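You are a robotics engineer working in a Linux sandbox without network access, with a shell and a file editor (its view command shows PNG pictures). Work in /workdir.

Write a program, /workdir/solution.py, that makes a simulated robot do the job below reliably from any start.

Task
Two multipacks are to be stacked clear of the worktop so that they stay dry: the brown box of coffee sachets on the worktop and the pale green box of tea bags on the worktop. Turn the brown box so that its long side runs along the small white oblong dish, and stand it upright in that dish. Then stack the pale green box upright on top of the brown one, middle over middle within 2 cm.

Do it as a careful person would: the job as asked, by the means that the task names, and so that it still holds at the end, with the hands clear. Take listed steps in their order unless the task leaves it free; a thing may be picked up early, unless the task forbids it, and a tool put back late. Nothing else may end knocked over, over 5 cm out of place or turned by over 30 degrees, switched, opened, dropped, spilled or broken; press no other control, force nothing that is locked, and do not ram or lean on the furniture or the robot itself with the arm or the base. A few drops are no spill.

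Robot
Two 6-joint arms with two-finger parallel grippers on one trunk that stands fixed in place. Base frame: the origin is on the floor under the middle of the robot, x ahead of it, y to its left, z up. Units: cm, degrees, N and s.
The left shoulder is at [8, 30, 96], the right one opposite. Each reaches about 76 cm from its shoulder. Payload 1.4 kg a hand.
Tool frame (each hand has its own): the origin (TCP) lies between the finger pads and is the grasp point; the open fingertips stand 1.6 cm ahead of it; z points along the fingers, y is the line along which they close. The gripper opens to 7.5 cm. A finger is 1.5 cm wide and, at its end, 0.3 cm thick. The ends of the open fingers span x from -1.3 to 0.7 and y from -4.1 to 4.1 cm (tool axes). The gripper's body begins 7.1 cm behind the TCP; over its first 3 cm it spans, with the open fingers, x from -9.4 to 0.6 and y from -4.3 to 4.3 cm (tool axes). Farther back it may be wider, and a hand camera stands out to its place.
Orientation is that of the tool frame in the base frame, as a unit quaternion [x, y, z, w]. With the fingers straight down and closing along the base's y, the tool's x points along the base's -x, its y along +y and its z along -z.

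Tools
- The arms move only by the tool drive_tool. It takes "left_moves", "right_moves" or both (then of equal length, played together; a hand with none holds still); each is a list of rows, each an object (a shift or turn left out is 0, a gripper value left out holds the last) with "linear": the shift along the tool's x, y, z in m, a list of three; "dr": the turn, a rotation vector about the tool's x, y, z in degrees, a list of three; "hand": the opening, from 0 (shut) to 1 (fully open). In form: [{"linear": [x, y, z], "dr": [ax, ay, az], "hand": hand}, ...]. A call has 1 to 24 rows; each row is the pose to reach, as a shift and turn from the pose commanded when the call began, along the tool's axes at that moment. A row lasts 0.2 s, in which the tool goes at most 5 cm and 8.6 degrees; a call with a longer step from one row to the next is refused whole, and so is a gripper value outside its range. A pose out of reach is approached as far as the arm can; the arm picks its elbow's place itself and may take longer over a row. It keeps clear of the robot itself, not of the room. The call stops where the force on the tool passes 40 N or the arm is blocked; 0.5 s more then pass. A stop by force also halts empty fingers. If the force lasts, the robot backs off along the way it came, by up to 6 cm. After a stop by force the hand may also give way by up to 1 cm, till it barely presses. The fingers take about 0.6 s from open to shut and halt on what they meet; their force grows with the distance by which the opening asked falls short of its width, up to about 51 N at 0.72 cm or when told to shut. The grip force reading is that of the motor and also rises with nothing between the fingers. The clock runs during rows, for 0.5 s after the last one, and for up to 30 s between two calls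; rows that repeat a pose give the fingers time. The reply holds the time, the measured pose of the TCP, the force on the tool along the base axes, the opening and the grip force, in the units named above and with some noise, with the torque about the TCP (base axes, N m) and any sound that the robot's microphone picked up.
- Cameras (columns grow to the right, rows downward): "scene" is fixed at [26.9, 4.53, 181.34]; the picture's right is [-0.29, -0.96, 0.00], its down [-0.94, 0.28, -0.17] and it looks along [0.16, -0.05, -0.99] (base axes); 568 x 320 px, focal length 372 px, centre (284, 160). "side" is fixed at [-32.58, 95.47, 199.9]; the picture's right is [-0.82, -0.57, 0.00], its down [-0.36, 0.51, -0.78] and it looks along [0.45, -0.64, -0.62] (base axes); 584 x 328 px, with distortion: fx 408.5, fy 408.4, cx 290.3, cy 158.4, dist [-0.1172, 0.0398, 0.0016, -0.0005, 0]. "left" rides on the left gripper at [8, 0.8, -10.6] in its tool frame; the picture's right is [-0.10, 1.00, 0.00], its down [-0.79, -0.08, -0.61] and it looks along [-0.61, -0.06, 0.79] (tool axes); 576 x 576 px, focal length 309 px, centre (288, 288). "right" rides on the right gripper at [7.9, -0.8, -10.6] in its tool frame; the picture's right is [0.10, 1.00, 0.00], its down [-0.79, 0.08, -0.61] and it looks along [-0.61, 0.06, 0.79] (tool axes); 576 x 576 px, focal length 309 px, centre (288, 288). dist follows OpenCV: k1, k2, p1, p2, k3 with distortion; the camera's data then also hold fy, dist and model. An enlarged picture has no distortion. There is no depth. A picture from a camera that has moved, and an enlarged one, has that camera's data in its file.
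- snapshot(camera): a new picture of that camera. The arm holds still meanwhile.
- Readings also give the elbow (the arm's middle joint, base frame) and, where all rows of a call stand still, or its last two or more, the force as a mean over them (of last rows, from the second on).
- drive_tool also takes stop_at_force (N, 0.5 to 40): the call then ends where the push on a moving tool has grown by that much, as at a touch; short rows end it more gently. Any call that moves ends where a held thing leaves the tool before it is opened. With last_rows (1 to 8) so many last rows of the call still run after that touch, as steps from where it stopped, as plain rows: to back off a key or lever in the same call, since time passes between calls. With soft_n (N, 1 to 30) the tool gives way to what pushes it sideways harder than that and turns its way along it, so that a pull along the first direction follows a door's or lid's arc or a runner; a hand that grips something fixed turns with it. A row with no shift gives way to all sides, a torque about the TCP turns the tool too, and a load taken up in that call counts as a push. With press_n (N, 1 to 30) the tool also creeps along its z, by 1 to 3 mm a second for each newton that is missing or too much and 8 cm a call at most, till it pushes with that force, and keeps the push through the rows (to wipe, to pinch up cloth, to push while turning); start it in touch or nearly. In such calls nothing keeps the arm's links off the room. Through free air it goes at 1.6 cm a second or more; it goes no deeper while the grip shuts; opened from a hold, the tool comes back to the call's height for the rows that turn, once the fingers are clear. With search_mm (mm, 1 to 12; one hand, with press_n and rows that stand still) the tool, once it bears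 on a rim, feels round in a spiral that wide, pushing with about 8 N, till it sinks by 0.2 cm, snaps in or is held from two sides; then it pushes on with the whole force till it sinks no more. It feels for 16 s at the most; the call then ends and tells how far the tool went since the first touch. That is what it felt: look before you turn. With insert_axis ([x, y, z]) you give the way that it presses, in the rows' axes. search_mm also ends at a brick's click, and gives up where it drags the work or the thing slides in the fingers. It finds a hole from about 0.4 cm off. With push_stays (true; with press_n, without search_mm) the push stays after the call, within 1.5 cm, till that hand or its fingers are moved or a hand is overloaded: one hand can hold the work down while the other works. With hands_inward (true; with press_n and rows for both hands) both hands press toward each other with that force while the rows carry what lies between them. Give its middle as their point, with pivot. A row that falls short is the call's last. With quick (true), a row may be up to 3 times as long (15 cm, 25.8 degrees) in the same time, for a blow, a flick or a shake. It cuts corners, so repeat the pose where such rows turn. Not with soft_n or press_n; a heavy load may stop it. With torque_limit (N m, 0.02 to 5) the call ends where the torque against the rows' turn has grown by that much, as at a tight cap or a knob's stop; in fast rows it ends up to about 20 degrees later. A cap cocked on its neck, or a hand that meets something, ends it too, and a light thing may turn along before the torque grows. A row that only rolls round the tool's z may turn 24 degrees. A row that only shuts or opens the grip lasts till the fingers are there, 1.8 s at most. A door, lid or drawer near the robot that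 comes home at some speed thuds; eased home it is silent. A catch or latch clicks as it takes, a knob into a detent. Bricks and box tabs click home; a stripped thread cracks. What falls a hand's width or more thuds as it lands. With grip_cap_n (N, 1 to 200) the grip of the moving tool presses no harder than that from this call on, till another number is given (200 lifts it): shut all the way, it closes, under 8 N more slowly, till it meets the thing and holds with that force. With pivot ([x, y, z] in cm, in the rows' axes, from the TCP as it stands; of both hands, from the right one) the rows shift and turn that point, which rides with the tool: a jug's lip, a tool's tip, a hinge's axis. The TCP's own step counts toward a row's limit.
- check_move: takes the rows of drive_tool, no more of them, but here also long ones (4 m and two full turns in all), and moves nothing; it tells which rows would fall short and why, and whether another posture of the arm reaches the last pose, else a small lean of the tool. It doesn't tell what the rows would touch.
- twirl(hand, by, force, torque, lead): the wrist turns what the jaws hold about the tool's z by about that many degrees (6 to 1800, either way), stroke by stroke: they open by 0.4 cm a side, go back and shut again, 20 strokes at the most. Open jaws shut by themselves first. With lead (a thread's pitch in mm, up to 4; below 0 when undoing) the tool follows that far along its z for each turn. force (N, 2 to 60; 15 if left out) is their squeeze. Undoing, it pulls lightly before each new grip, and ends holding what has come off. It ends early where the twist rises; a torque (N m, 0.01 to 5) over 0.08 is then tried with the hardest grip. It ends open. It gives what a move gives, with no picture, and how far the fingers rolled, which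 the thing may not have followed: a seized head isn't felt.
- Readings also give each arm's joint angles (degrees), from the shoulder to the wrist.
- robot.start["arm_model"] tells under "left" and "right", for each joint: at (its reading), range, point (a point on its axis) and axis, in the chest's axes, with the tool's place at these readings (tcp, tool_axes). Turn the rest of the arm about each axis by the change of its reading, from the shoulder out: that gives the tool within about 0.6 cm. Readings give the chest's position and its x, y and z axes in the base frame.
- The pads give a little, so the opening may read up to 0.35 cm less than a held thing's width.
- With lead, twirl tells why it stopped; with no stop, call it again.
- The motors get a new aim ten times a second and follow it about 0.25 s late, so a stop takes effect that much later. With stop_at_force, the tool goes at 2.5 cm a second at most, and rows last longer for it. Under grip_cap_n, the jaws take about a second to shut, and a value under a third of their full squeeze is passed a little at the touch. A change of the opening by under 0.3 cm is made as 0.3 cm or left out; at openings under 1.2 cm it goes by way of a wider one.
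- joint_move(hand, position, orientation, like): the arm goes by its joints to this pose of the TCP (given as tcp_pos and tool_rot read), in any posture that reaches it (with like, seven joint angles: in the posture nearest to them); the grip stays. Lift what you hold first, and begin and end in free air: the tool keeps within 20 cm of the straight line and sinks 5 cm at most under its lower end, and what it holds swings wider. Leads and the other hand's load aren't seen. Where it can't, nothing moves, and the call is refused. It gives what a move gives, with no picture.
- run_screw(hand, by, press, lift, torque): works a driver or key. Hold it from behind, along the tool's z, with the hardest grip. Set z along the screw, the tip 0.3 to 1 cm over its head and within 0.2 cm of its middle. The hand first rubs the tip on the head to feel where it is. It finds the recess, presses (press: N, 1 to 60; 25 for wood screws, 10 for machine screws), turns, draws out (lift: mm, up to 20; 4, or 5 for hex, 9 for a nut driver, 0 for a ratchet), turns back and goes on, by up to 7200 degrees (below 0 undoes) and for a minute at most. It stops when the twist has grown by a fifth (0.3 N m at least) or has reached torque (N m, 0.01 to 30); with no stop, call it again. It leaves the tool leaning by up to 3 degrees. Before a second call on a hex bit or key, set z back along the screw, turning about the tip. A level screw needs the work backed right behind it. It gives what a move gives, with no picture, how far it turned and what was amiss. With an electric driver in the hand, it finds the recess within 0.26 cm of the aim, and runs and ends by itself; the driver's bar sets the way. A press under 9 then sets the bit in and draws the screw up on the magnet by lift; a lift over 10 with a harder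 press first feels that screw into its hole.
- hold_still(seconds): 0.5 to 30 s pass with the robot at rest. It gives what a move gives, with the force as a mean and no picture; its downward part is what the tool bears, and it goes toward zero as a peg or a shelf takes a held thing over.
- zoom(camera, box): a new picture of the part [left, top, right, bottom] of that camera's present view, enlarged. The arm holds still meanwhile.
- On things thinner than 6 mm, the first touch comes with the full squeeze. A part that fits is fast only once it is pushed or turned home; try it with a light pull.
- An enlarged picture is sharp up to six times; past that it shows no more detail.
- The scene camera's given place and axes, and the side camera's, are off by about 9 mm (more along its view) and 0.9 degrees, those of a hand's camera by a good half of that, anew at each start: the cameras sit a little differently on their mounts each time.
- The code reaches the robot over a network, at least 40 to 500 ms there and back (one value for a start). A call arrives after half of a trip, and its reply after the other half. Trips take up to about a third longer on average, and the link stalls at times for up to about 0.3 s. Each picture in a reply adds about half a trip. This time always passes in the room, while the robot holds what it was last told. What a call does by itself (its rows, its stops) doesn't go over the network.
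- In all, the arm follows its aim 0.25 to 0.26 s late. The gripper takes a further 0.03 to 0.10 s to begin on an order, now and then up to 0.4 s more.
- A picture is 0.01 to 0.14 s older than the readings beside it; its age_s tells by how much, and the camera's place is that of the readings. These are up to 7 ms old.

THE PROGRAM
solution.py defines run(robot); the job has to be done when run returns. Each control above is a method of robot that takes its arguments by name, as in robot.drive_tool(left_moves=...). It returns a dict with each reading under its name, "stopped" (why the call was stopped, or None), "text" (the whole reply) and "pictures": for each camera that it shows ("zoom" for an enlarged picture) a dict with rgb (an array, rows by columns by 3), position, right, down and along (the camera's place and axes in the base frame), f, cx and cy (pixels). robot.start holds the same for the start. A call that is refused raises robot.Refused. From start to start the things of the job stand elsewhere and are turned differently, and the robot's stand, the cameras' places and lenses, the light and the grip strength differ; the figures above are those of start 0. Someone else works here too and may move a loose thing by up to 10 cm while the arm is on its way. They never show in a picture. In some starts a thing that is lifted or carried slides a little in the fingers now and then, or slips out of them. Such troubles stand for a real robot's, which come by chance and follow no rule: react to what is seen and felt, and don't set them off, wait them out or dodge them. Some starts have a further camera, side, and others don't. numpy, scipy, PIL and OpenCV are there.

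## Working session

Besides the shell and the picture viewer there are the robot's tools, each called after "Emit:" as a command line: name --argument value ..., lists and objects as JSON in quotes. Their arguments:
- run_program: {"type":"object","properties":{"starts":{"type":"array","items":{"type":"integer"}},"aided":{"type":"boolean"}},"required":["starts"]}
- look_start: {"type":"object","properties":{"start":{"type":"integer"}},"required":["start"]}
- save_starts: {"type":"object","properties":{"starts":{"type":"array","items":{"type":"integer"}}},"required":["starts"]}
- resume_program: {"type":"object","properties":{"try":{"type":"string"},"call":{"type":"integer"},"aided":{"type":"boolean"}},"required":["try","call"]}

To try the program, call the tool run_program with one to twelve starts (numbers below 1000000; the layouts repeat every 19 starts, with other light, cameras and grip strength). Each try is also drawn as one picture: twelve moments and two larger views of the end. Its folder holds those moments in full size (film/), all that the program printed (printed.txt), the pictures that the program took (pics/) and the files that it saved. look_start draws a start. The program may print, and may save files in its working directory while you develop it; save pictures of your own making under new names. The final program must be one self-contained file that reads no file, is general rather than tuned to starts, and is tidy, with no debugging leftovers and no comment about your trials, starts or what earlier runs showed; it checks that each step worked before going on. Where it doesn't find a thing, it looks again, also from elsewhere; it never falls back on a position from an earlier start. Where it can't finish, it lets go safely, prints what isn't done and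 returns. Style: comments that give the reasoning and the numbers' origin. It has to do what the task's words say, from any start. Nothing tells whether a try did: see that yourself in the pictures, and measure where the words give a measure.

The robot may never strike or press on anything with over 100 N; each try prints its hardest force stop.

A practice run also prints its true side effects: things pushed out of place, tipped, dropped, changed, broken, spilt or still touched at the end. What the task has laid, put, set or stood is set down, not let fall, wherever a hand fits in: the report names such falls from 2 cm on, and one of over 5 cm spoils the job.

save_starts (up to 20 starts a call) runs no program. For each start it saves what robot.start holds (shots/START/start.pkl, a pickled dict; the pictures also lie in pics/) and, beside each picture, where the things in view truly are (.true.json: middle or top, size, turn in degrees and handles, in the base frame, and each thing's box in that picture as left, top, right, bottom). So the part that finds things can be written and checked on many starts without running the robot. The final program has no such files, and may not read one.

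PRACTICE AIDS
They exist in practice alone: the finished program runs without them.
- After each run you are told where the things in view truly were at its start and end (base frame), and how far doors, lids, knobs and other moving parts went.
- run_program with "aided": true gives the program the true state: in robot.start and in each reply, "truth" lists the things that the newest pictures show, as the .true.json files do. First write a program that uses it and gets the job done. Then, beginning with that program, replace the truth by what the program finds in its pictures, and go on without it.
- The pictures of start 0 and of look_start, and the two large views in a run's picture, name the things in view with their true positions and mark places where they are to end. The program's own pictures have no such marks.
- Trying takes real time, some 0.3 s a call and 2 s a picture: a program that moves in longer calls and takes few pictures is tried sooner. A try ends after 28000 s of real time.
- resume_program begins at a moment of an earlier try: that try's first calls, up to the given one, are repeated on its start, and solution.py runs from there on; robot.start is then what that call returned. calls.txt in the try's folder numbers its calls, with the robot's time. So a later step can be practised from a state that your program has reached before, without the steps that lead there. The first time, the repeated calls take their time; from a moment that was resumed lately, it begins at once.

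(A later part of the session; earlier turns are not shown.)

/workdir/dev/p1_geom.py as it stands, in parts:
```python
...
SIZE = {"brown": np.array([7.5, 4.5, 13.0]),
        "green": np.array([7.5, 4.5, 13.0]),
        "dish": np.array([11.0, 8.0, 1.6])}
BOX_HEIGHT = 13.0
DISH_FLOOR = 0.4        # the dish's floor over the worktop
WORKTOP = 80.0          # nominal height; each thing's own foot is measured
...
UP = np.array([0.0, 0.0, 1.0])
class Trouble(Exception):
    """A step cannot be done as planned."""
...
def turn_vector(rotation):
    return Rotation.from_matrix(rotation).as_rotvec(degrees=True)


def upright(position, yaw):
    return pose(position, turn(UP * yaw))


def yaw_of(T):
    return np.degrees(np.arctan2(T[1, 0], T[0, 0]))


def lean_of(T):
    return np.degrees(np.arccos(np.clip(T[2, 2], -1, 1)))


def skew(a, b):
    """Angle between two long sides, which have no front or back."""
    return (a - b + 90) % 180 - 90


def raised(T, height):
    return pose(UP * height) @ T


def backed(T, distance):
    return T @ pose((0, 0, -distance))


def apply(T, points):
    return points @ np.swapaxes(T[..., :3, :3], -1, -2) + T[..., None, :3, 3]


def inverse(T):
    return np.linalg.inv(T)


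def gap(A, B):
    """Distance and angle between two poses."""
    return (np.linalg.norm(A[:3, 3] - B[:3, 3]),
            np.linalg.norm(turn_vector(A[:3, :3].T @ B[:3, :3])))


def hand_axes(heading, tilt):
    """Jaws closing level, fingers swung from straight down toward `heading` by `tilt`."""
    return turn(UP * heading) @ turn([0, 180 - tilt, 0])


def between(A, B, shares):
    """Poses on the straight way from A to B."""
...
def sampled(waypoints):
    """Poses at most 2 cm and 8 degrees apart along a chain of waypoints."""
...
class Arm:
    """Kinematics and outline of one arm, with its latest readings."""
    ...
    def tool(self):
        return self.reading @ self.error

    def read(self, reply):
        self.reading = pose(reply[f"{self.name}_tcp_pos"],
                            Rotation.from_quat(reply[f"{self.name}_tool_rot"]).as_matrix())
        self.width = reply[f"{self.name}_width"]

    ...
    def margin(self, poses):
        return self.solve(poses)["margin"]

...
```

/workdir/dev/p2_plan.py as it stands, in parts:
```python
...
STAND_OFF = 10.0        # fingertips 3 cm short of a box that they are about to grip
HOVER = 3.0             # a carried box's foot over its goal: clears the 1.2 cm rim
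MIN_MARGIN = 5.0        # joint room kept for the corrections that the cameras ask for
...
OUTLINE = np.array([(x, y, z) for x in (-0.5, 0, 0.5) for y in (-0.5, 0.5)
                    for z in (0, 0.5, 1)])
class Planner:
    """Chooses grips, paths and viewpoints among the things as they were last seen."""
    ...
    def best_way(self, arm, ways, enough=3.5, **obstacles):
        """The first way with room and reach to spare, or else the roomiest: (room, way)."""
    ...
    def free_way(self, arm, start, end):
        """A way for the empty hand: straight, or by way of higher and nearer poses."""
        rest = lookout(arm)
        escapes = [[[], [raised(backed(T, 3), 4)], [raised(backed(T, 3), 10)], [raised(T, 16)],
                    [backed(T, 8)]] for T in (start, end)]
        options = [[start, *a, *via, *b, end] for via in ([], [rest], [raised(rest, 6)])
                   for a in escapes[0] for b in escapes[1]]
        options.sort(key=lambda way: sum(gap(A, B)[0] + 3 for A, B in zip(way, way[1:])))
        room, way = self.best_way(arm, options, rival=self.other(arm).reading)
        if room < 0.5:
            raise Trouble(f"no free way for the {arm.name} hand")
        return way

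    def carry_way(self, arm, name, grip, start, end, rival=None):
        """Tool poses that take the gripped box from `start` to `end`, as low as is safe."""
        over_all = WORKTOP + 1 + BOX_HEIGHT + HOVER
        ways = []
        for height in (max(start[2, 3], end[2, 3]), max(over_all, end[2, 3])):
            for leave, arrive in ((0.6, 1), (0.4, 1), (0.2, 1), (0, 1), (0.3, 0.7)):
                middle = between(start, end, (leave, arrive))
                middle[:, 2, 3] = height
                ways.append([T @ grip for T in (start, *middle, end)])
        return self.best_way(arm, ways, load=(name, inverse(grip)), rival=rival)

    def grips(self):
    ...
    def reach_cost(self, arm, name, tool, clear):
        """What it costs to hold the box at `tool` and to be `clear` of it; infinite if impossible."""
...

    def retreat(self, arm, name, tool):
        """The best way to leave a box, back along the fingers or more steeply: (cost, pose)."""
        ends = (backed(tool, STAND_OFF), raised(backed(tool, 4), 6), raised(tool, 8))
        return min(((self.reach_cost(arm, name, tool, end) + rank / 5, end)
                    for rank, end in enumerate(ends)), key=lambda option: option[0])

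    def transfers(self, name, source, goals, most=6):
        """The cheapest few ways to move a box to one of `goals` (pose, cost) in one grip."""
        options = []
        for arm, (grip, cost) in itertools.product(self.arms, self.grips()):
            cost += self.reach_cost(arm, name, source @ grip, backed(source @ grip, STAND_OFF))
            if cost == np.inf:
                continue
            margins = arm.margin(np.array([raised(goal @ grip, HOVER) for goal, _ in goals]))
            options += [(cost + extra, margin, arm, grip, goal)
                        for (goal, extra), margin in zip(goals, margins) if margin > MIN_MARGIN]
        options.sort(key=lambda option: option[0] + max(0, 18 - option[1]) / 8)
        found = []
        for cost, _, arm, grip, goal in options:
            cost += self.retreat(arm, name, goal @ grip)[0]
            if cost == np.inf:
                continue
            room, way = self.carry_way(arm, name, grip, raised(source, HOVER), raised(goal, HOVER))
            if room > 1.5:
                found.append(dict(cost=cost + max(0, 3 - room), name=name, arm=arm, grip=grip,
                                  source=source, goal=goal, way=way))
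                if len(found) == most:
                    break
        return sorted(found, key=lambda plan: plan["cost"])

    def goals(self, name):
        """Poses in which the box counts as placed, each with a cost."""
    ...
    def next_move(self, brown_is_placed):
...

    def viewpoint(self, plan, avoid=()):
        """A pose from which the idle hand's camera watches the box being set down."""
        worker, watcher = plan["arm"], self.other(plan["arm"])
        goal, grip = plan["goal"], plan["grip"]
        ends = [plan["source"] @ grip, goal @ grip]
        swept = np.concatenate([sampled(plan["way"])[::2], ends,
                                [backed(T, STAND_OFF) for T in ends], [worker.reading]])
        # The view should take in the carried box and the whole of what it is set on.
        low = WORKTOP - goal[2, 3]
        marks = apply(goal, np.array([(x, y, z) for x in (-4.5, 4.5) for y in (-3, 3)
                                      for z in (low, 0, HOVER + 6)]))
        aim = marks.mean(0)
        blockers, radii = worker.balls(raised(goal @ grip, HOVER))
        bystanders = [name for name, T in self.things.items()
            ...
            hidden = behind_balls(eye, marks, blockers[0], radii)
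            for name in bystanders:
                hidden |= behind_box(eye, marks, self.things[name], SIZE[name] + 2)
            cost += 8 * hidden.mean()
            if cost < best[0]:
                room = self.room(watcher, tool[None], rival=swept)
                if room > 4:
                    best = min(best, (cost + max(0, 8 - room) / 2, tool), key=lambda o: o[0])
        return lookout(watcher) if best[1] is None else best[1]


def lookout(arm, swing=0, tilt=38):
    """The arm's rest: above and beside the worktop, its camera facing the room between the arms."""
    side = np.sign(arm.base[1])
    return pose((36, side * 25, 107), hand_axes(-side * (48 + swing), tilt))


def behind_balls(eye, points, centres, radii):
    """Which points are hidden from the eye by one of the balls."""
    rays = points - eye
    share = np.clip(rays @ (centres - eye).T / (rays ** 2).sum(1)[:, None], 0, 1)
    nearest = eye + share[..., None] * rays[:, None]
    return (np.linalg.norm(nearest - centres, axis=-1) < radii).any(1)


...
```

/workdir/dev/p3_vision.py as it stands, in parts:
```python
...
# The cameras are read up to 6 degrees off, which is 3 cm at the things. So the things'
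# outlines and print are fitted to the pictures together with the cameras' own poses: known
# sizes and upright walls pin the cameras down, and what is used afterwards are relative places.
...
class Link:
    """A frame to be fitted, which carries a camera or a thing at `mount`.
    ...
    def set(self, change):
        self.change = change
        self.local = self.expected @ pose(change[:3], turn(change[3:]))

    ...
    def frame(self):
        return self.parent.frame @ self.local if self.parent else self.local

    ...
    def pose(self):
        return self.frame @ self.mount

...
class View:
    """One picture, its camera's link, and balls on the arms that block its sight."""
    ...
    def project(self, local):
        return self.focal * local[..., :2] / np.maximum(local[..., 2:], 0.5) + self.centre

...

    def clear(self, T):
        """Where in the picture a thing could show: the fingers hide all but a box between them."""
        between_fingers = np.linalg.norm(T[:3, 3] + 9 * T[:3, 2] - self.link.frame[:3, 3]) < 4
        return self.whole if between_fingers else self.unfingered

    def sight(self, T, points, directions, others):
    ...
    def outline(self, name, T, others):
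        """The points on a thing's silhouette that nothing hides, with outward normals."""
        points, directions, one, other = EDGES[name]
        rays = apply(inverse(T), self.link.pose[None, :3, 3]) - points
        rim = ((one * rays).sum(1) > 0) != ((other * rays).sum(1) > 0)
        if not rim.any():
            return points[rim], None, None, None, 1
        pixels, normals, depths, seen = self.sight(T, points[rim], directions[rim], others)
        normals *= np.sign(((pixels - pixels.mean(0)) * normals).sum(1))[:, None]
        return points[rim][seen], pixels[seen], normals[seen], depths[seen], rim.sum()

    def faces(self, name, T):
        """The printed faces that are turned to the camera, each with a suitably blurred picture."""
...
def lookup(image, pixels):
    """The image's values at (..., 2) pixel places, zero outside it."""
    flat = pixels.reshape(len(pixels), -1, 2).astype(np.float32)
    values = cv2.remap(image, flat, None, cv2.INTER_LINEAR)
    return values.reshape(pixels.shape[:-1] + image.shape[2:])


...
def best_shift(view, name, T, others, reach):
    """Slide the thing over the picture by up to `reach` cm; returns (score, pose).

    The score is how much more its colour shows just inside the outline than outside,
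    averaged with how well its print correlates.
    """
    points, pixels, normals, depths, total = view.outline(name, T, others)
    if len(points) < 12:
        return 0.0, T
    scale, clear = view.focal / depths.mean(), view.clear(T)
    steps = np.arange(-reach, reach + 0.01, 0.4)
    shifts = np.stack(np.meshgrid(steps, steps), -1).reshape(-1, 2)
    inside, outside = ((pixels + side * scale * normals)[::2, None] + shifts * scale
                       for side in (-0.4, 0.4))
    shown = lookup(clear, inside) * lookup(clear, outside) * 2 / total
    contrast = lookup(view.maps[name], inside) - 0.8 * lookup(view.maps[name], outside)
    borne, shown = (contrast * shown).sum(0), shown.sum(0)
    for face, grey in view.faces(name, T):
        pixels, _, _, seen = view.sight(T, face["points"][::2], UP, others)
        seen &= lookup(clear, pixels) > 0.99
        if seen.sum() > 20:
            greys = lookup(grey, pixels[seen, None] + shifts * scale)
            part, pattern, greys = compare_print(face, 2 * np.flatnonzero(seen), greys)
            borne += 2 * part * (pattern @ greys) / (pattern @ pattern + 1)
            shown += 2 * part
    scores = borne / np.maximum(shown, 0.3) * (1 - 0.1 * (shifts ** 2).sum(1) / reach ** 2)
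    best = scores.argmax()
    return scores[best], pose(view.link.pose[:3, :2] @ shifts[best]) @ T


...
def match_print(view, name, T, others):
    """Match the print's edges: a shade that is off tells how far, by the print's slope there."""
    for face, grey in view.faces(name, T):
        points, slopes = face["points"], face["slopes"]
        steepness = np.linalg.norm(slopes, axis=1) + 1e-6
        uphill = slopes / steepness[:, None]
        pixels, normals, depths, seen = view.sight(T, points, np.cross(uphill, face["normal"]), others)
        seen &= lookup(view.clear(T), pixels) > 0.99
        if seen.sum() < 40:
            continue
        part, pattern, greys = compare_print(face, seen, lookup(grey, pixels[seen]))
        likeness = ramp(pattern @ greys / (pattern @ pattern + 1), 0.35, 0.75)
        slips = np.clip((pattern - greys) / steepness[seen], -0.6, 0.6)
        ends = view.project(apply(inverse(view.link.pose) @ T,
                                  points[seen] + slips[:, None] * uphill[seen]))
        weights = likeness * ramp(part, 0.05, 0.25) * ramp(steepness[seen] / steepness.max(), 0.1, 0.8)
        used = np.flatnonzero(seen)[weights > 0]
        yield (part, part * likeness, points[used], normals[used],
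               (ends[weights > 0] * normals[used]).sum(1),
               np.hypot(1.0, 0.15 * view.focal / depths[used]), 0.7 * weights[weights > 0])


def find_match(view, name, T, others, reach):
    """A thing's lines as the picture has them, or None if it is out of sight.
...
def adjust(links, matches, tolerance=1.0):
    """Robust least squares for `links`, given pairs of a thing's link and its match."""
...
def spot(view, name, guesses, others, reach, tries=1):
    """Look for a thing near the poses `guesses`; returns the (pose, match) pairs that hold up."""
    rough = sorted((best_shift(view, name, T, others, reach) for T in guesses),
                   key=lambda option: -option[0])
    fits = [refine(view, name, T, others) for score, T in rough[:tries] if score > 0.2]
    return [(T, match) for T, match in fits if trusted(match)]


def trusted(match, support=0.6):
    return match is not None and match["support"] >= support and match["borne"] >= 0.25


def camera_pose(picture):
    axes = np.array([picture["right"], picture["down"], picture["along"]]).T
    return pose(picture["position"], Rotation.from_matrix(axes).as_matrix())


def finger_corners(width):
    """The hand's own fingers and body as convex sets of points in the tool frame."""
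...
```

View /tmp/a.png

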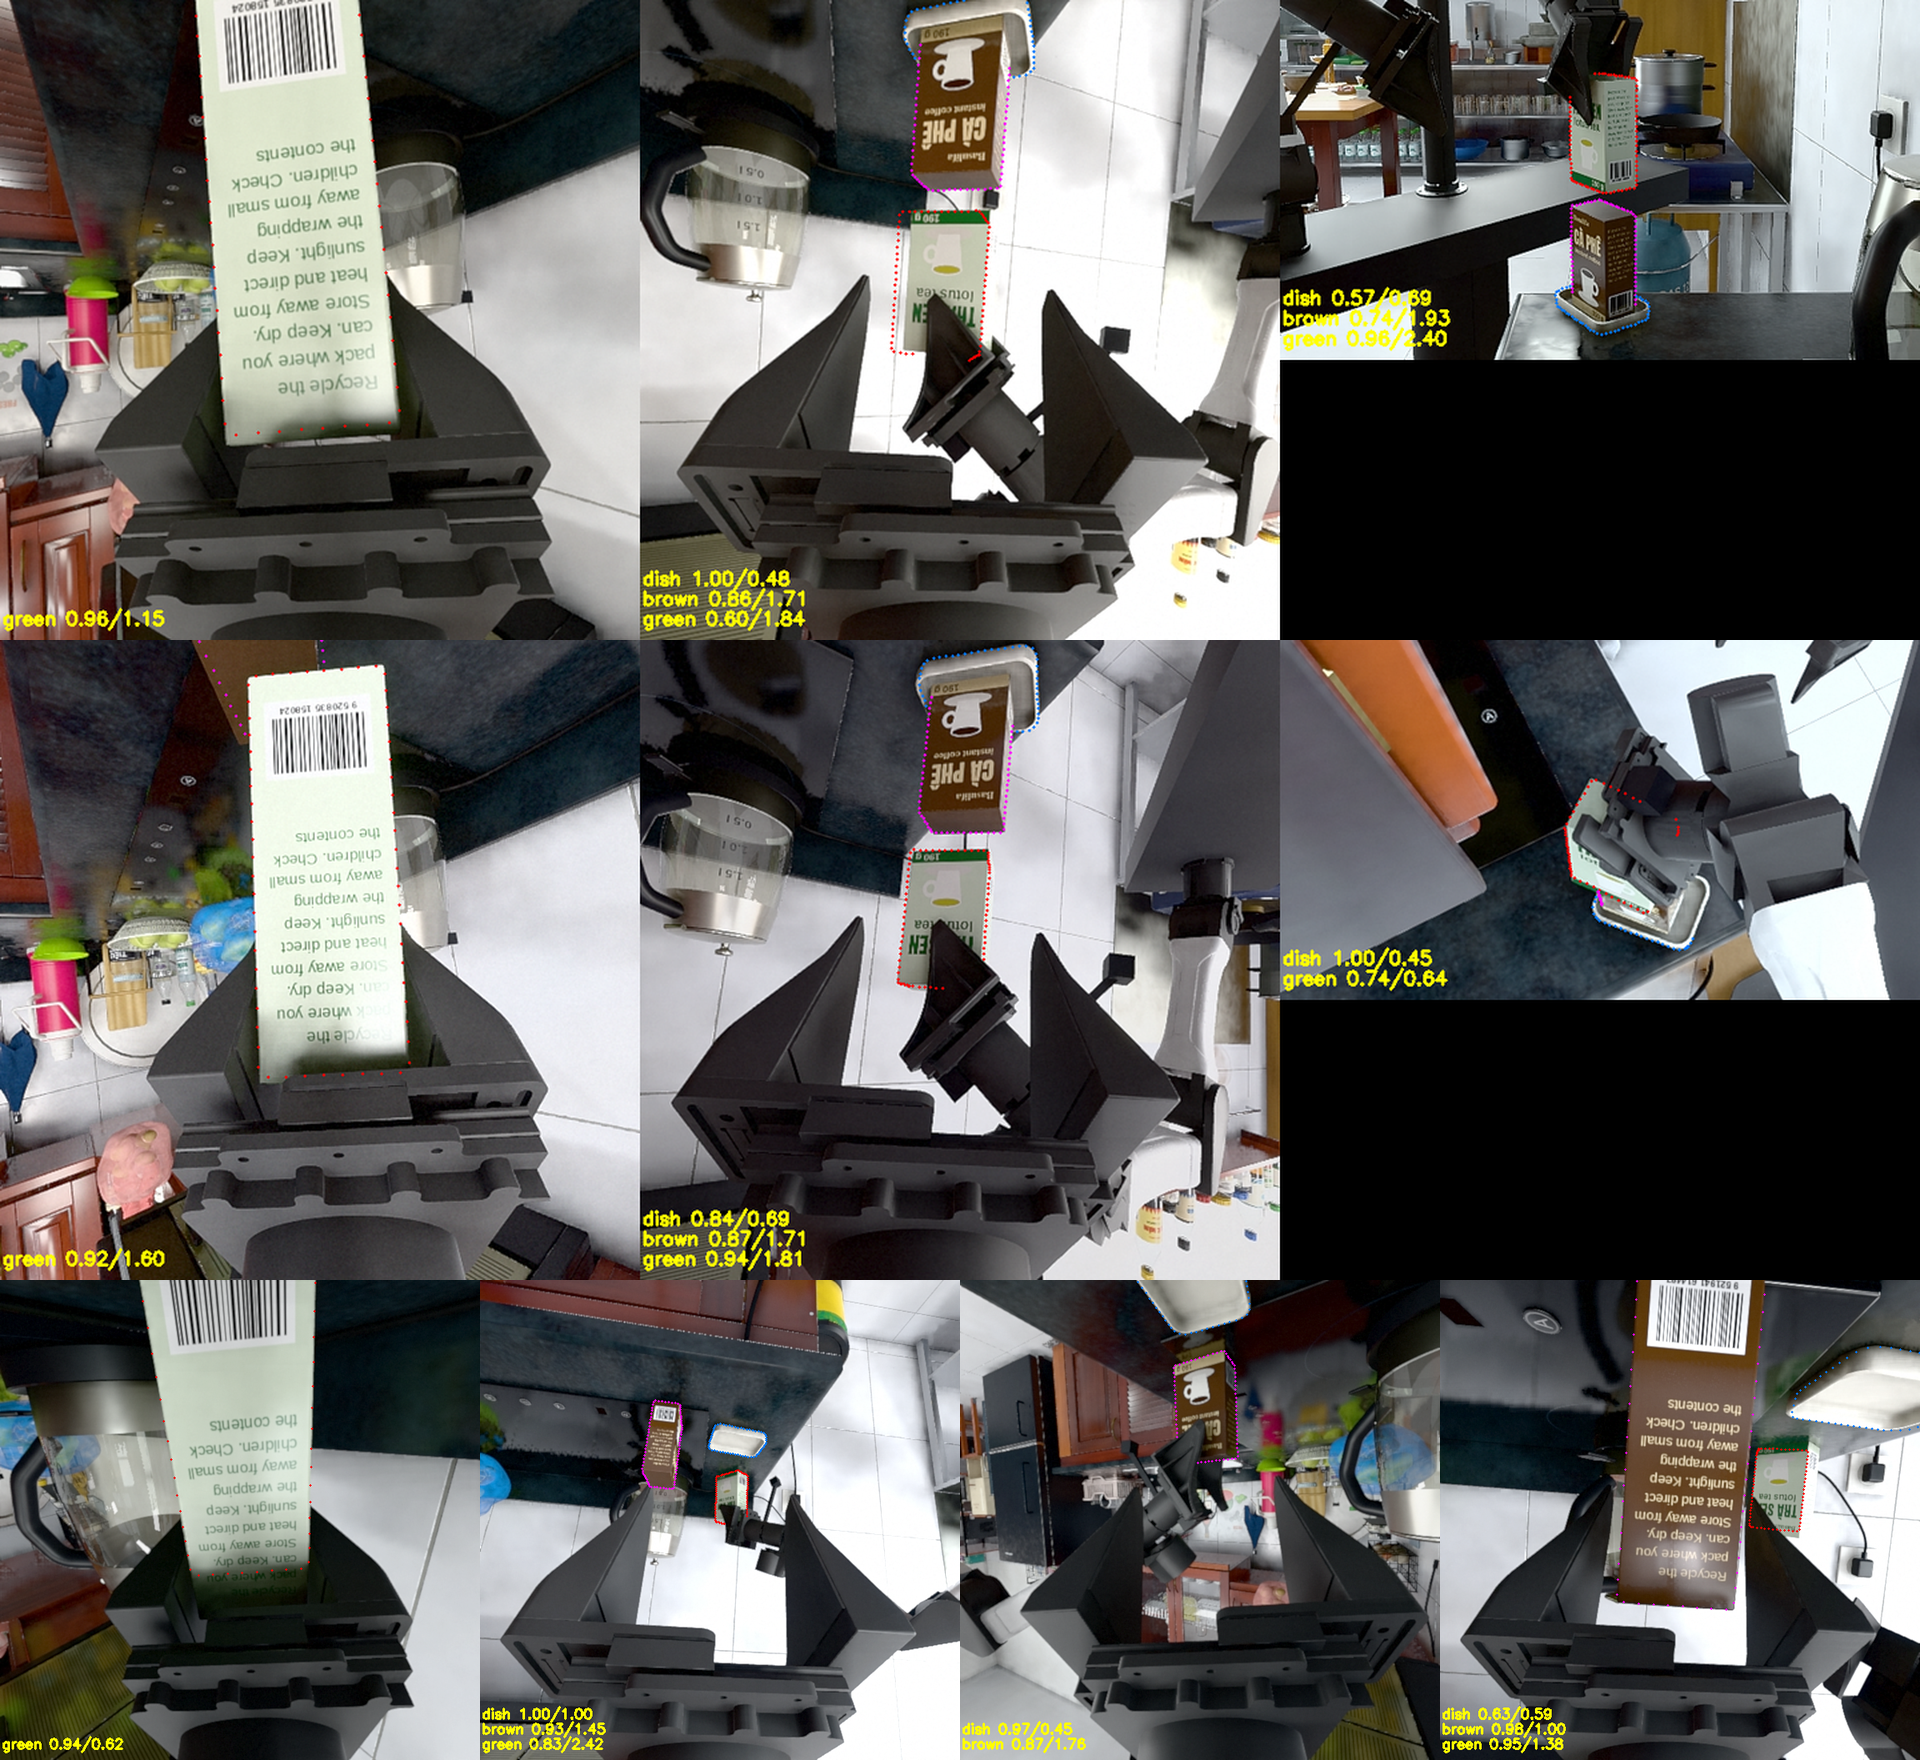

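```bash
cd /workdir/dev; python3 - <<'EOF'
s=open('p3_vision.py').read()
s=s.replace('else 62','else 70').replace('if seen.sum() < 40:','if seen.sum() < 25:').replace('if seen.sum() > 20:','if seen.sum() > 12:')
s=s.replace('''    def clear(self, T):
        """Where in the picture a thing could show: the fingers hide all but a box between them."""
        between_fingers = np.linalg.norm(T[:3, 3] + 9 * T[:3, 2] - self.link.frame[:3, 3]) < 4
        return self.whole if between_fingers else self.unfingered
''','''    def between_fingers(self, T):
        return np.linalg.norm(T[:3, 3] + 10 * T[:3, 2] - self.link.frame[:3, 3]) < 5

    def clear(self, T):
        """Where in the picture a thing could show: the fingers hide all but a box between them."""
        return self.whole if self.between_fingers(T) else self.unfingered
''')
s=s.replace('''        normals *= np.sign(((pixels - pixels.mean(0)) * normals).sum(1))[:, None]
''','''        normals *= np.sign(((pixels - pixels.mean(0)) * normals).sum(1))[:, None]
        if self.between_fingers(T):
            seen &= points[rim, 2] < BOX_HEIGHT - 1.5       # the top is lost in the hand's shadow
''')
open('p3_vision.py','w').write(s)

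s=open('p2_plan.py').read()
s=s.replace('HOVER = 3.0             # a carried box\'s foot over its goal: clears the 1.2 cm rim','HOVER = 3.5             # a carried box\'s foot over its goal: clears the 1.2 cm rim after a slide')
s=s.replace('''        rest = lookout(arm)
''','''        rest = lookouts(arm)[0]
''')
s=s.replace('"""Tool poses that take the gripped box from `start` to `end`, as low as is safe."""','"""Poses that take the gripped box from `start` to `end`, as low as is safe: (room, way)."""')
s=s.replace('''        return self.best_way(arm, ways, load=(name, inverse(grip)), rival=rival)
''','''        room, way = self.best_way(arm, ways, load=(name, inverse(grip)), rival=rival)
        return room, [T @ inverse(grip) for T in way or ()]
''')
a=s.index('    def retreat('); b=s.index('    def transfers(')
s=s[:a]+'''    def way_out(self, arm, skip):
        """The pose to which an open hand best withdraws from where it is."""
        def merit(end):
            poses = between(arm.tool, end, (0.4, 0.7, 1))
            return min(self.room(arm, poses, skip), 3) + min(arm.margin(poses).min(), 10) / 4
        return max(exits(arm.tool), key=merit)

    def rest(self, arm, swing=0, tilt=38):
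        """The nearest lookout that leaves a hand's width round the arm, or else the roomiest."""
        poses = [T for T in lookouts(arm, swing, tilt) if arm.margin(T)[0] > 2] or lookouts(arm)
        return max(poses, key=lambda T: min(self.room(arm, T[None]), 8))

'''+s[b:]
s=s.replace('''            cost += self.retreat(arm, name, goal @ grip)[0]
''','''            cost += self.leaving_cost(arm, name, goal @ grip)
''')
s=s.replace('''    def way_out(''','''    def leaving_cost(self, arm, name, tool):
        return min(self.reach_cost(arm, name, tool, end) + rank / 5
                   for rank, end in enumerate(exits(tool)))

    def way_out(''')
s=s.replace('''    def viewpoint(self''','''    def delivery(self, name, arm, goals):
        """A plan for the box that the arm holds already, to the best of `goals` within reach."""
        source = self.things[name]
        grip = inverse(source) @ arm.tool
        start = upright(source[:3, 3], yaw_of(source))
        options = [(extra + self.leaving_cost(arm, name, goal @ grip), goal) for goal, extra in goals]
        for cost, goal in sorted(options, key=lambda option: option[0]):
            room, way = self.carry_way(arm, name, grip, start, raised(goal, HOVER))
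            if cost < np.inf and room > 1:
                return dict(name=name, arm=arm, grip=grip, source=source, goal=goal, way=way)
        return None

    def viewpoint(self''')
s=s.replace('''np.concatenate([sampled(plan["way"])[::2], ends,''','''np.concatenate([sampled(plan["way"])[::2] @ grip, ends,''')
s=s.replace('return lookout(watcher) if','return self.rest(watcher) if')
a=s.index('def lookout('); b=s.index('def behind_balls')
s=s[:a]+'''def exits(tool):
    """Ways off a box that keep the fingers in their plane: straight back, or more steeply."""
    return backed(tool, STAND_OFF), raised(backed(tool, 4), 6), raised(tool, 8)


def lookouts(arm, swing=0, tilt=38):
    """Poses above and beside the things, with the camera facing the room between the arms."""
    side = np.sign(arm.base[1])
    return [pose((x, side * y, z), hand_axes(-side * (48 + swing), tilt))
            for x, y, z in ((36, 25, 107), (35, 30, 110), (34, 35, 114), (34, 40, 117))]


'''+s[b:]
open('p2_plan.py','w').write(s)
EOF
cat > p4_eyes.py <<'EOF'


# How far a pose may be off: cm along, then degrees about its x, y and z.
FIRM = (0.15, 0.15, 0.1, 0.2, 0.2, 1)     # standing where it has been seen well
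FRESH = (1, 1, 0.3, 0.2, 0.2, 6)          # standing, to be measured anew
LOOSE = (1, 1, 0.7, 6, 6, 5)              # just let go of: it may lean
GRIPPED = (0.8, 0.3, 0.8, 0.8, 7, 0.8)    # tool axes: it can slide only in the pads' plane
UPRIGHT = 4.0           # a box with one edge on the dish's rim leans by 9 degrees or more


class Fit:
    """The things' and the cameras' poses that best explain a set of pictures."""

    def __init__(self, views, links, reach):
        self.links = links
        for view in views:
            view.link.set(np.zeros(6))
        unknowns = [*links.values(), *(view.link for view in views)]
        # Each thing is first looked for in each picture alone, then all are fitted together.
        rough = [(link, match) for name, link in links.items() for view in views
                 for _, match in spot(view, name, [link.pose], self.others(name), reach)]
        for tolerance in (20, 6, 2, 1):
            adjust(unknowns, rough, tolerance)
        for near in (0.5, 0.3, 0.3):
            self.matches = {name: self.find_matches(views, name, near) for name in links}
            adjust(unknowns, [(links[name], match) for name in links
                              for match in self.matches[name] if trusted(match, 0.45)])
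        self.things = {name: link.pose for name, link in links.items()}
        self.frames = {view.name: view.link.frame for view in views}

    def others(self, name):
        return [(other, link.pose) for other, link in self.links.items() if other != name]

    def find_matches(self, views, name, reach):
        # Cupboards and glare can hide a thing from the fixed camera, so its "no" doesn't count.
        matches = [find_match(view, name, self.links[name].pose, self.others(name), reach)
                   for view in views]
        return [match for match in matches
                if match and (match["view"].name != "scene" or trusted(match, 0.5))]

    def total(self, name, key):
        return sum(match[key] for match in self.matches.get(name, ()))

    def evidence(self):
        """What is borne out by the pictures, less 0.6 of what should show and doesn't."""
        return sum(1.6 * self.total(name, "borne") - 0.6 * self.total(name, "shown")
                   for name in self.links)

    def doubts(self, name):
        """Whether too much is lacking of what the pictures should show of the thing."""
        return self.total(name, "borne") < 0.7 * self.total(name, "shown") - 0.1

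    def witnesses(self, name):
        return {match["view"].name for match in self.matches.get(name, ()) if trusted(match)}

    def sees(self, name):
        return bool(self.witnesses(name)) and not self.doubts(name)

    def is_sure(self, name):
        """Whether there is enough of the thing to fix its pose; a dish has no print to add."""
        return self.sees(name) and self.total(name, "borne") > (0.8 if name == "dish" else 1.5)


class Eyes:
    """Keeps the poses of the things, and the cameras' errors, up to date."""

    def __init__(self, robot, arms):
        self.robot, self.arms = robot, arms
        self.placed, self.spreads = {}, {}
        self.held = None                # (name, arm, the box's pose in the tool frame)
        self.spots = []                 # where things have stood
        self.scene = camera_pose(robot.start["pictures"]["scene"])
        self.calibrated = set()         # cameras that have had two things in view at once

    @property
    def things(self):
        if not self.held:
            return dict(self.placed)
        name, arm, grip = self.held
        return {**self.placed, name: arm.tool @ grip}

    def hand_view(self, arm):
        picture = self.robot.snapshot(camera=arm.name)["pictures"][arm.name]
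        # A hand's error is mostly fixed in its tool frame: once measured, it changes by only
        # some millimetres and a degree or so with posture and load.
        spread = np.repeat((0.4, 1.2) if arm.name in self.calibrated else (0.7, 3), 3)
        link = Link(arm.tool, spread, inverse(arm.reading) @ camera_pose(picture))
        other = next(a for a in self.arms if a is not arm)
        centres, radii = other.balls(other.tool, other.width)
        return View(arm.name, picture, link, (centres[0], radii), finger_corners(arm.width))

    def scene_view(self):
        """The fixed camera's picture, enlarged round the things once they are known."""
        whole = self.robot.start["pictures"]["scene"]
        box = full = np.tile(whole["rgb"].shape[1::-1], 2) * [0, 0, 1, 1]
        if len(self.things) == len(SIZE):
            corners = np.concatenate([T[:3, 3] + OUTLINE * [24, 24, 18] for T in self.things.values()])
            local = apply(inverse(self.scene), corners)
            pixels = whole["f"] * local[:, :2] / local[:, 2:] + [whole["cx"], whole["cy"]]
            box = np.clip([*pixels.min(0), *pixels.max(0)], 0, np.tile(full[2:], 2))
        if min(box[2:] - box[:2]) < 40:
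            box = full
        picture = self.robot.zoom(camera="scene", box=[int(v) for v in box])["pictures"]["zoom"]
        link = Link(self.scene, np.full(6, 0.2 if "scene" in self.calibrated else 0.6))
        balls = [arm.balls(arm.tool, arm.width) for arm in self.arms]
        blockers = np.concatenate([c[0] for c, _ in balls]), np.concatenate([r for _, r in balls])
        return View("scene", picture, link, blockers)

    def standing(self, name, T):
        """The nearest pose in which the thing stands upright on what is under it."""
        level = WORKTOP
        if name != "dish":
            level = np.clip(T[2, 3], WORKTOP, WORKTOP + 0.6)       # the hob lies 0.6 cm proud
            for under, height in (("dish", DISH_FLOOR), ("brown", BOX_HEIGHT)):
                if under != name and under in self.placed:
                    top = raised(self.placed[under], height)
                    if gap(top, T)[0] < 3.5:
                        level = top[2, 3]
        return upright([*T[:2, 3], level], yaw_of(T))

    def links(self, views, things, spreads):
        links = {name: Link(T if spreads[name] == LOOSE else self.standing(name, T), spreads[name])
                 for name, T in things.items()}
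        if self.held:
            name, arm, grip = self.held
            hand = next(view.link for view in views if view.name == arm.name)
            links[name] = Link(np.eye(4), GRIPPED, grip, hand)
        return links

    def search(self, views, name, others):
        """The likeliest poses of an upright thing anywhere on the worktop in reach."""
        places = [(x, y, WORKTOP) for x in range(24, 85, 6) for y in range(-42, 43, 6)]
        places = np.array(places + [T[:3, 3] + UP * BOX_HEIGHT for other, T in others
                                    if (name, other) == ("green", "brown")])
        found = []
        for view in views:
            # Only places with some of the right colour about them are worth an outline.
            coarse = cv2.blur(view.maps[name] * view.unfingered, (25, 25))
            local = apply(inverse(view.link.pose), places + UP * SIZE[name][2] / 2)
            likely = (local[:, 2] > 8) & (lookup(coarse, view.project(local)) > 0.08)
            guesses = [upright(place, yaw) for place in places[likely] for yaw in range(0, 180, 20)]
            found += [(match["support"] ** 2 * match["borne"], self.standing(name, T))
                      for T, match in spot(view, name, guesses, others, 3.6, tries=8)
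                      if match["borne"] > 0.45 and lean_of(T) < 12]
        distinct = []
        for _, T in sorted(found, key=lambda option: -option[0]):
            if not any(gap(T, U)[0] < 1.5 and abs(skew(yaw_of(T), yaw_of(U))) < 8 for U in distinct):
                distinct.append(T)
        return distinct[:5]

    def look(self, arms=None, sought=()):
        """Fit everything in new pictures, by these arms' cameras or by all; returns the fit.

        Those of the things `sought` that aren't seen where they were are looked for elsewhere.
        """
        views = [self.hand_view(arm) for arm in arms or self.arms]
        views += [] if arms else [self.scene_view()]
        reach = 2.0 if all(view.name in self.calibrated for view in views) else 4.4
        best = Fit(views, self.links(views, self.things, self.spreads), reach)
        for name in sought:
            if not best.sees(name):
                # A thing is taken to have moved only if that fits clearly better.
                needed = best.evidence() + 0.35
                things, spreads = best.things, {**self.spreads, name: FRESH}
                for T in self.search(views, name, best.others(name)):
                    fit = Fit(views, self.links(views, {**things, name: T}, spreads), 4.4)
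                    if fit.evidence() > needed and fit.sees(name):
                        best, needed, self.spreads = fit, fit.evidence(), spreads
        self.adopt(best)
        return best

    def survey(self):
        """Measure all that stands on the worktop anew; returns the fit."""
        self.spreads = {name: FRESH if spread == FIRM else spread
                        for name, spread in self.spreads.items()}
        return self.look(sought=[name for name in ("green", "brown", "dish")
                                 if not self.held or name != self.held[0]])

    def adopt(self, fit):
        self.scene = fit.frames.get("scene", self.scene)
        for arm in self.arms:
            if arm.name in fit.frames:
                arm.error = inverse(arm.reading) @ fit.frames[arm.name]
        for camera in fit.frames:
            if sum(camera in fit.witnesses(name) for name in fit.things) >= 2:
                self.calibrated.add(camera)
        for name, T in fit.things.items():
            if self.held and name == self.held[0]:
                self.grasp(name, self.held[1], T)
            elif fit.sees(name):
                self.placed[name] = T
                if self.spreads[name] != FIRM and fit.is_sure(name) and lean_of(T) < UPRIGHT:
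                    self.spreads[name] = FIRM
                    self.spots.append(T[:2, 3])

    def grasp(self, name, arm, T):
        """Note a box at T in the shut jaws, which square it up and bring it to their middle."""
        grip = inverse(arm.tool) @ T
        across = np.array([0, np.sign(grip[1, 1]), 0])
        up = grip[:3, 2] * [1, 0, 1] / np.hypot(grip[0, 2], grip[2, 2])
        axes = np.column_stack([np.cross(across, up), across, up])
        # The camera's mount is off by some millimetres, and so is the middle as it sees it.
        aside = np.clip(grip[1, 3], -0.6, 0.6) if self.held else 0
        self.held = name, arm, pose((grip[0, 3], aside, grip[2, 3]), axes)
        self.placed.pop(name, None)

    def let_go(self):
        name = self.held[0]
        self.placed, self.spreads[name], self.held = self.things, LOOSE, None
EOF
cat > p5_job.py <<'EOF'


# ---------------------------------------------------------------- the job

GRIP_FORCE = 30         # N: some ten times what the 190 g box needs, and it leaves no dent
HOLDING = (3.9, 5.0)    # openings that mean the 4.5 cm box is between the pads
MOVES = 10              # the job takes two to four; the rest is for starting over


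class Job:
    def __init__(self, robot):
        self.robot = robot
        self.arms = [Arm(name, robot.start) for name in ("left", "right")]
        self.eyes = Eyes(robot, self.arms)
        self.origin = None              # where the held box was picked up

    @property
    def planner(self):
        return Planner(self.arms, self.eyes.things, self.eyes.spots)

    # ------------------------------------------------------------ moving

    def drive(self, arm, rows, **options):
        try:
            reply = self.robot.drive_tool(**{f"{arm.name}_moves": rows}, **options)
        except self.robot.Refused as refusal:
            raise Trouble(f"a move was refused: {refusal}") from None
        for each in self.arms:
            each.read(reply)
        if self.eyes.held and self.eyes.held[1] is arm and arm.width < HOLDING[0]:
            name = self.eyes.held[0]
            self.eyes.let_go()
            raise Trouble(f"the {name} box slipped out of the fingers")
        if reply["stopped"]:
            raise Trouble(f"the {arm.name} hand was stopped: {reply['stopped']}")

    def follow(self, arm, way, speed):
        """Take the tool along `way` at `speed` cm/s, easing in and out of each leg.

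        The rows are reckoned from where the hand is, not from where it was sent, so each
        move also makes up for what the soft joints left undone.
        """
        way, poses = [arm.tool, *way], []
        for A, B in zip(way, way[1:]):
            distance, angle = gap(A, B)
            # A row lasts 0.2 s and may turn 8.6 degrees; easing makes the longest 1.57 times the mean.
            count = int(1.57 * max(distance / (0.2 * speed), angle / 8)) + 1
            poses += list(between(A, B, (1 - np.cos(np.pi * np.arange(1, count + 1) / count)) / 2))
        poses = [arm.reading, *(T @ inverse(arm.error) for T in poses)]
        for first in range(0, len(poses) - 1, 24):
            steps = [inverse(poses[first]) @ T for T in poses[first + 1:first + 25]]
            self.drive(arm, [dict(linear=list(step[:3, 3] / 100), dr=list(turn_vector(step[:3, :3])))
                             for step in steps])

    def settle(self, arm, T, speed):
        """Go to a pose, and again while the hand trails by more than a reading can be trusted."""
        for _ in range(4):
            distance, angle = gap(arm.tool, T)
            if distance < 0.25 and angle < 1:
                break
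            self.follow(arm, [T], speed)

    def travel(self, arm, T):
        distance, angle = gap(arm.tool, T)
        if distance > 1.5 or angle > 5:
            self.follow(arm, self.planner.free_way(arm, arm.tool, T)[1:], 15)

    def open(self, arm):
        self.drive(arm, [dict(hand=1)] * 4)

    # ------------------------------------------------------------ looking

    def survey(self):
        """Find all three things, from the lookouts and, if need be, with the cameras swung round."""
        for swing, tilt in ((0, 38), (0, 52), (-25, 38), (25, 38), (0, 22)):
            for arm in self.arms:
                if not self.eyes.held or arm is not self.eyes.held[1]:
                    self.travel(arm, self.planner.rest(arm, swing, tilt))
            fit = self.eyes.survey()
            unsure = [name for name in SIZE if not fit.is_sure(name)
                      and not (self.eyes.held and name == self.eyes.held[0])]
            if not unsure:
                return
        raise Trouble("not found: " + ", ".join(unsure))

    def is_placed(self, name):
        """Whether the box stands where the task wants it, with a margin for the cameras' errors."""
        things = self.eyes.things
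        box, under = things[name], things[SUPPORT[name]]
        if lean_of(box) > UPRIGHT or (self.eyes.held and self.eyes.held[0] == name):
            return False
        x, y, z = (inverse(under) @ box)[:3, 3]
        if name == "green":
            return np.hypot(x, y) < 1.3 and abs(z - BOX_HEIGHT) < 1
        # The dish's floor leaves 1.45 cm all round the box.
        return (max(abs(x), abs(y)) < 1.6 and abs(z - DISH_FLOOR) < 1
                and abs(skew(yaw_of(box), yaw_of(under))) < 8)

    # ------------------------------------------------------------ handling a box

    def pick(self, plan):
        """Close in on the box in short steps, looking after each, then grip and lift it."""
        name, arm = plan["name"], plan["arm"]
        self.travel(arm, backed(plan["source"] @ plan["grip"], STAND_OFF))
        distances = [STAND_OFF, 7.5, 5, 2.5, 0]
        for _ in range(len(distances) + 4):
            fit = self.eyes.look(self.arms if len(distances) == 5 else [arm], sought=[name])
            box = self.eyes.things[name]
            distance, angle = gap(box, plan["source"])
            if arm.name not in fit.witnesses(name) or distance > 2 or angle > 10:
                raise Trouble(f"the {name} box is not where it was")
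            # The open jaws leave 1.5 cm a side; the hand goes on only while well within that.
            target = box @ plan["grip"]
            miss = inverse(backed(target, distances[0])) @ arm.tool
            if abs(miss[1, 3]) < 0.5 and gap(miss, np.eye(4))[0] < 1 and gap(miss, np.eye(4))[1] < 4:
                distances.pop(0)
                if not distances:
                    break
            self.settle(arm, backed(target, distances[0]), 8)
        else:
            raise Trouble(f"the hand does not line up with the {name} box")
        self.drive(arm, [dict(hand=0)] * 5, grip_cap_n=GRIP_FORCE)
        if not HOLDING[0] < arm.width < HOLDING[1]:
            raise Trouble(f"the jaws shut to {arm.width} cm on the {name} box")
        self.origin = box
        self.eyes.grasp(name, arm, box)
        # The arm sags by some 2.5 cm as it takes the weight, so the lift is made up in steps.
        start = arm.tool
        for height in (1.2, 1.5, HOVER, HOVER):
            self.follow(arm, [raised(start, height)], 6)

    def tool_for(self, box):
        """The tool pose that brings the held box to this pose, as it now sits in the fingers."""
        return box @ inverse(self.eyes.held[2])

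    def check(self, plan, arms=None):
        """Look at the held box and at its place; returns the goal as that now lies."""
        name = plan["name"]
        under = [SUPPORT[name]] if plan["final"] else []
        fit = self.eyes.look(arms, sought=under)
        if not fit.witnesses(name):
            raise Trouble(f"the {name} box is not seen in the hand")
        if not plan["final"]:
            return plan["goal"]
        goal = min((T for T, _ in self.planner.goals(name)), key=lambda T: gap(T, plan["goal"])[1])
        if fit.doubts(under[0]) or gap(goal, plan["goal"])[0] > 2.5 or (
                name == "brown" and gap(goal, plan["goal"])[1] > 12):
            raise Trouble(f"the place for the {name} box is not where it was")
        return goal

    def carry(self, plan):
        """Follow the way leg by leg, looking before each for a slide in the fingers."""
        for waypoint in plan["way"][1:]:
            distance, angle = gap(self.eyes.things[plan["name"]], waypoint)
            if distance > 1 or angle > 5:
                self.check(plan, self.arms)
                self.settle(plan["arm"], self.tool_for(waypoint), 10)

    def set_down(self, plan):
        """Bring the box over its goal by eye, at two heights, then lower it till it stands."""
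        name, arm = plan["name"], plan["arm"]
        heights = [HOVER, 1.7]          # the second still clears the dish's rim
        for _ in range(10):
            goal = self.check(plan)
            box = self.eyes.things[name]
            aside = np.linalg.norm((box - goal)[:2, 3])
            if aside < (0.7 if len(heights) == 2 else 0.4) and gap(box, goal)[1] < 4:
                if len(heights) == 1 or not heights.pop(0):
                    if self.touch_down(plan, goal):
                        return
            self.settle(arm, self.tool_for(raised(goal, heights[0])), 5)
        raise Trouble(f"the {name} box does not come to stand on its place")

    def touch_down(self, plan, goal):
        """Lower the box till the hand sinks no more; returns whether it then stands on the goal.

        The force reading is too rough for 2 N, but the soft arm just stops on contact. Friction
        can hold it for a step or two as well, so three still steps are waited for.
        """
        arm, target, still = plan["arm"], self.tool_for(goal), 0
        while still < 3 and arm.tool[2, 3] > target[2, 3] - 1.2:
            level = arm.tool[2, 3]
            self.follow(arm, [raised(target, level - 0.4 - target[2, 3])], 4)
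            still = still + 1 if level - arm.tool[2, 3] < 0.1 else 0
        goal = self.check(plan)
        box = self.eyes.things[plan["name"]]
        foot = apply(box, OUTLINE * SIZE[plan["name"]])[:, 2].min()
        return (still == 3 and foot < goal[2, 3] + 0.7 and lean_of(box) < 8
                and np.linalg.norm((box - goal)[:2, 3]) < 0.9)

    def release(self, arm):
        name = self.eyes.held[0]
        self.eyes.let_go()
        self.open(arm)
        self.follow(arm, [self.planner.way_out(arm, [name])], 6)
        self.eyes.look()

    # ------------------------------------------------------------ the whole

    def plan_anew(self, troubles):
        """A plan for the box in hand: to its place, or after repeated trouble back where it was."""
        name, arm, _ = self.eyes.held
        self.survey()
        planner = self.planner
        if troubles < 2 and (name == "brown" or self.is_placed("brown")):
            plan = planner.delivery(name, arm, planner.goals(name))
            if plan:
                return dict(plan, final=True)
        plan = planner.delivery(name, arm, [(self.origin @ upright((0, 0, 0), yaw), abs(yaw) / 30)
                                            for yaw in range(-90, 91, 15)])
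        if not plan:
            raise Trouble(f"no place within reach for the {name} box")
        return dict(plan, final=False)

    def back_off(self, arm):
        """After trouble, get the hand clear: up if it holds a box, else open and out."""
        if self.eyes.held:
            self.follow(arm, [raised(arm.tool, 2)], 6)
        else:
            self.open(arm)
            self.follow(arm, [self.planner.way_out(arm, [])], 6)

    def work(self):
        for arm in self.arms:
            self.follow(arm, [raised(arm.tool, 12), lookouts(arm)[0]], 15)
        troubles = 0
        for _ in range(MOVES):
            if self.eyes.held:
                plan = self.plan_anew(troubles)
            else:
                self.survey()
                if self.is_placed("brown") and self.is_placed("green"):
                    return True
                plan, troubles = self.planner.next_move(self.is_placed("brown")), 0
            arm = plan["arm"]
            try:
                self.travel(self.planner.other(arm), self.planner.viewpoint(plan))
                if not self.eyes.held:
                    self.pick(plan)
                self.carry(plan)
                self.set_down(plan)
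                self.release(arm)
            except Trouble as trouble:
                print(f"Starting over: {trouble}.")
                troubles += 1
                self.back_off(arm)
        return False


def run(robot):
    job = Job(robot)
    try:
        print("Done." if job.work() else "Not done.")
    except Trouble as trouble:
        print(f"Not done: {trouble}.")
EOF
sed -i 's/^BOX_HEIGHT = 13.0/SUPPORT = {"brown": "dish", "green": "brown"}\nBOX_HEIGHT = 13.0/' p1_geom.py
cat > x_log.py <<'EOF'


# ---- development only
import pickle as _pk, time as _tm, traceback as _tb
_LOG=[]; _TXT=[]; _ST=dict(pics=[],truth={},n=0,t=0)
def _say(*a): _TXT.append(' '.join(str(x) for x in a))
np.set_printoptions(precision=1,suppress=True,linewidth=200)
class _Rec:
    def __init__(s,r): s.r=r; s.start=r.start; s.Refused=r.Refused; s.note(r.start)
    def note(s,r):
        for t in r.get('truth',[]):
            k={'instant coffee box':'brown','lotus tea box':'green','soap dish':'dish'}.get(t['name'])
            if k and 'centre' in t: _ST['truth'][k]=(np.array(t['centre'],float),t['yaw'],t['tilt'])
        if 't' in r: _ST['t']=r['t']; _ST['read']={k:v for k,v in r.items() if k not in('pictures','truth','text','arm_model')}
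        return r
    def drive_tool(s,**k):
        _ST['n']+=1; r=s.note(s.r.drive_tool(**k))
        if r['stopped'] or 'sound' in r: _say('   #%d STOP'%_ST['n'],r['stopped'],r.get('sound'))
        return r
    def pic(s,r,c,key):
        _ST['n']+=1; _ST['pics'].append((c,_ST['n'],{k:v for k,v in r['pictures'][key].items() if k!='rgb'})); return s.note(r)
    def snapshot(s,camera): return s.pic(s.r.snapshot(camera=camera),camera,camera)
    def zoom(s,camera,box): return s.pic(s.r.zoom(camera=camera,box=box),camera,'zoom')
def _report(eyes,fit,truth):
    o=' '.join((k[0]+':'+''.join(sorted(c[0] for c in fit.witnesses(k)))+'?'*int(fit.doubts(k))+'%.1f'%fit.total(k,'borne')).ljust(8) for k in SIZE)
    for k,T in eyes.things.items():
        if k in truth: c,y,t=truth[k]; o+=' %s%s %.0f'%(k[0],apply(T,UP[None]*SIZE[k][2]/2)[0]-c,skew(yaw_of(T),y))+(' L%.0f/%d'%(lean_of(T),t) if t>1 or lean_of(T)>2 else '')
    return o
_look=Eyes.look
def _look2(s,arms=None,sought=()):
    before=dict(placed=dict(s.placed),spreads=dict(s.spreads),held=s.held and (s.held[0],s.held[1].name,s.held[2]),scene=s.scene,calibrated=set(s.calibrated),errors=[a.error for a in s.arms])
    _ST['pics']=[]; t=_tm.process_time(); fit=_look(s,arms,sought); t=_tm.process_time()-t
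    _LOG.append(dict(before=before,arms=arms and [a.name for a in arms],sought=list(sought),pics=_ST['pics'],read=_ST['read'],truth=dict(_ST['truth']),tag=_ST.get('tag')))
    _say('  L%d #%d %.1fs'%(len(_LOG)-1,_ST['n'],t),_report(s,fit,_ST['truth']))
    return fit
Eyes.look=_look2
def _wrap(name):
    f=getattr(Job,name)
    def g(s,*a):
        _ST['tag']=name; p=a[0] if a and isinstance(a[0],dict) else None
        _say('#%d t=%.0f'%(_ST['n'],_ST['t']),name,*([p['name'],p['arm'].name,p['final'],'tilt %.0f'%(180-lean_of(p['grip'])),p['goal'][:3,3],'%.0f'%yaw_of(p['goal'])] if p and name=='pick' else []))
        try: r=f(s,*a)
        except Trouble as e: _say('   TROUBLE',e); raise
        if name=='touch_down': _say('   ->',r)
        return r
    setattr(Job,name,g)
for _n in('survey','pick','carry','set_down','touch_down','release','back_off','plan_anew'): _wrap(_n)
_follow=Job.follow
def _follow2(s,arm,way,speed):
    A=arm.tool; _follow(s,arm,way,speed)
    _say('     #%d %s go %.1f/%.0f miss %s/%.1f w%.2f m%.0f'%(_ST['n'],arm.name[0],*gap(A,way[-1]),(arm.tool-way[-1])[:3,3],gap(arm.tool,way[-1])[1],arm.width,arm.margin(arm.reading)[0]))
Job.follow=_follow2
_run=run
def run(robot):
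    try: _run(_Rec(robot))
    except Exception: _say(_tb.format_exc()); print(_tb.format_exc()[-600:])
    finally:
        print('t=%.0f calls=%d'%(_ST['t'],_ST['n']))
        st=dict(robot.start); st['pictures']={'scene':st['pictures']['scene']}
        _pk.dump((st,_LOG),open('log.pkl','wb')); open('trace.txt','w').write('\n'.join(_TXT)+'\n')
EOF
cat > build.sh <<'EOF'
cd /workdir/dev; cat p1_geom.py p2_plan.py p3_vision.py p4_eyes.py p5_job.py > final.py
if [ "$1" = final ]; then cp final.py ../solution.py; else cat final.py x_log.py > ../solution.py; fi
python3 -c "import ast;ast.parse(open('/workdir/solution.py').read())"; wc -l ../solution.py
EOF
sh build.sh; cat t_plan.py
```

```text
1415 ../solution.py
import pickle,sys,time
for f in('p1_geom','p2_plan'): exec(open(f'/workdir/dev/{f}.py').read())
from kin import things as truth
def ht(T): return np.round([np.degrees(np.arctan2(T[1,2],T[0,2])),np.degrees(np.arccos(-T[2,2]))])
for s in range(19):
    st=pickle.load(open(f'/workdir/shots/{s}/start.pkl','rb')); th=truth(s)
    W={k:upright(th[n]['centre'][:2]+[th[n]['foot_top_z'][0]],th[n]['yaw']) for k,n in(('brown','instant coffee box'),('green','lotus tea box'),('dish','soap dish'))}
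    arms=[Arm(n,st) for n in('left','right')]; P=Planner(arms,W,[T[:2,3] for T in W.values()])
    for a in arms: P.free_way(a,a.reading,lookout(a)); a.reading=lookout(a)
    placed=False
    for k in range(6):
            t=time.time()
            try: p=P.next_move(placed)
            except Trouble as e: print(s,e); break
            t1=time.time(); v=P.viewpoint(p); t2=time.time(); name=p['name']
            a=p['arm']; o=P.other(a)
            w1=P.free_way(o,o.reading,v); o.reading=v
            w2=P.free_way(a,a.reading,backed(p['source']@p['grip'],STAND_OFF))
            print(s,name,a.name,'F' if p['final'] else 'turn','cost %.1f'%p['cost'],p['grip'][[0,2],3].round(1),ht(p['source']@p['grip']),'->',ht(p['goal']@p['grip'])[0],'skew',round(skew(yaw_of(p['goal']),yaw_of(W['dish']))),'m %.0f %.0f'%tuple(a.margin(np.array([p['source']@p['grip'],p['goal']@p['grip']]))),'view',v[:3,3].round(),ht(v),'%.1f'%(t2-t))
            W[name]=p['goal']; a.reading=backed(p['goal']@p['grip'],STAND_OFF)
            P.free_way(a,a.reading,lookout(a)); a.reading=lookout(a);P.free_way(o,o.reading,lookout(o));o.reading=lookout(o)
            if p['final']:
                if placed: break
                placed=True
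```

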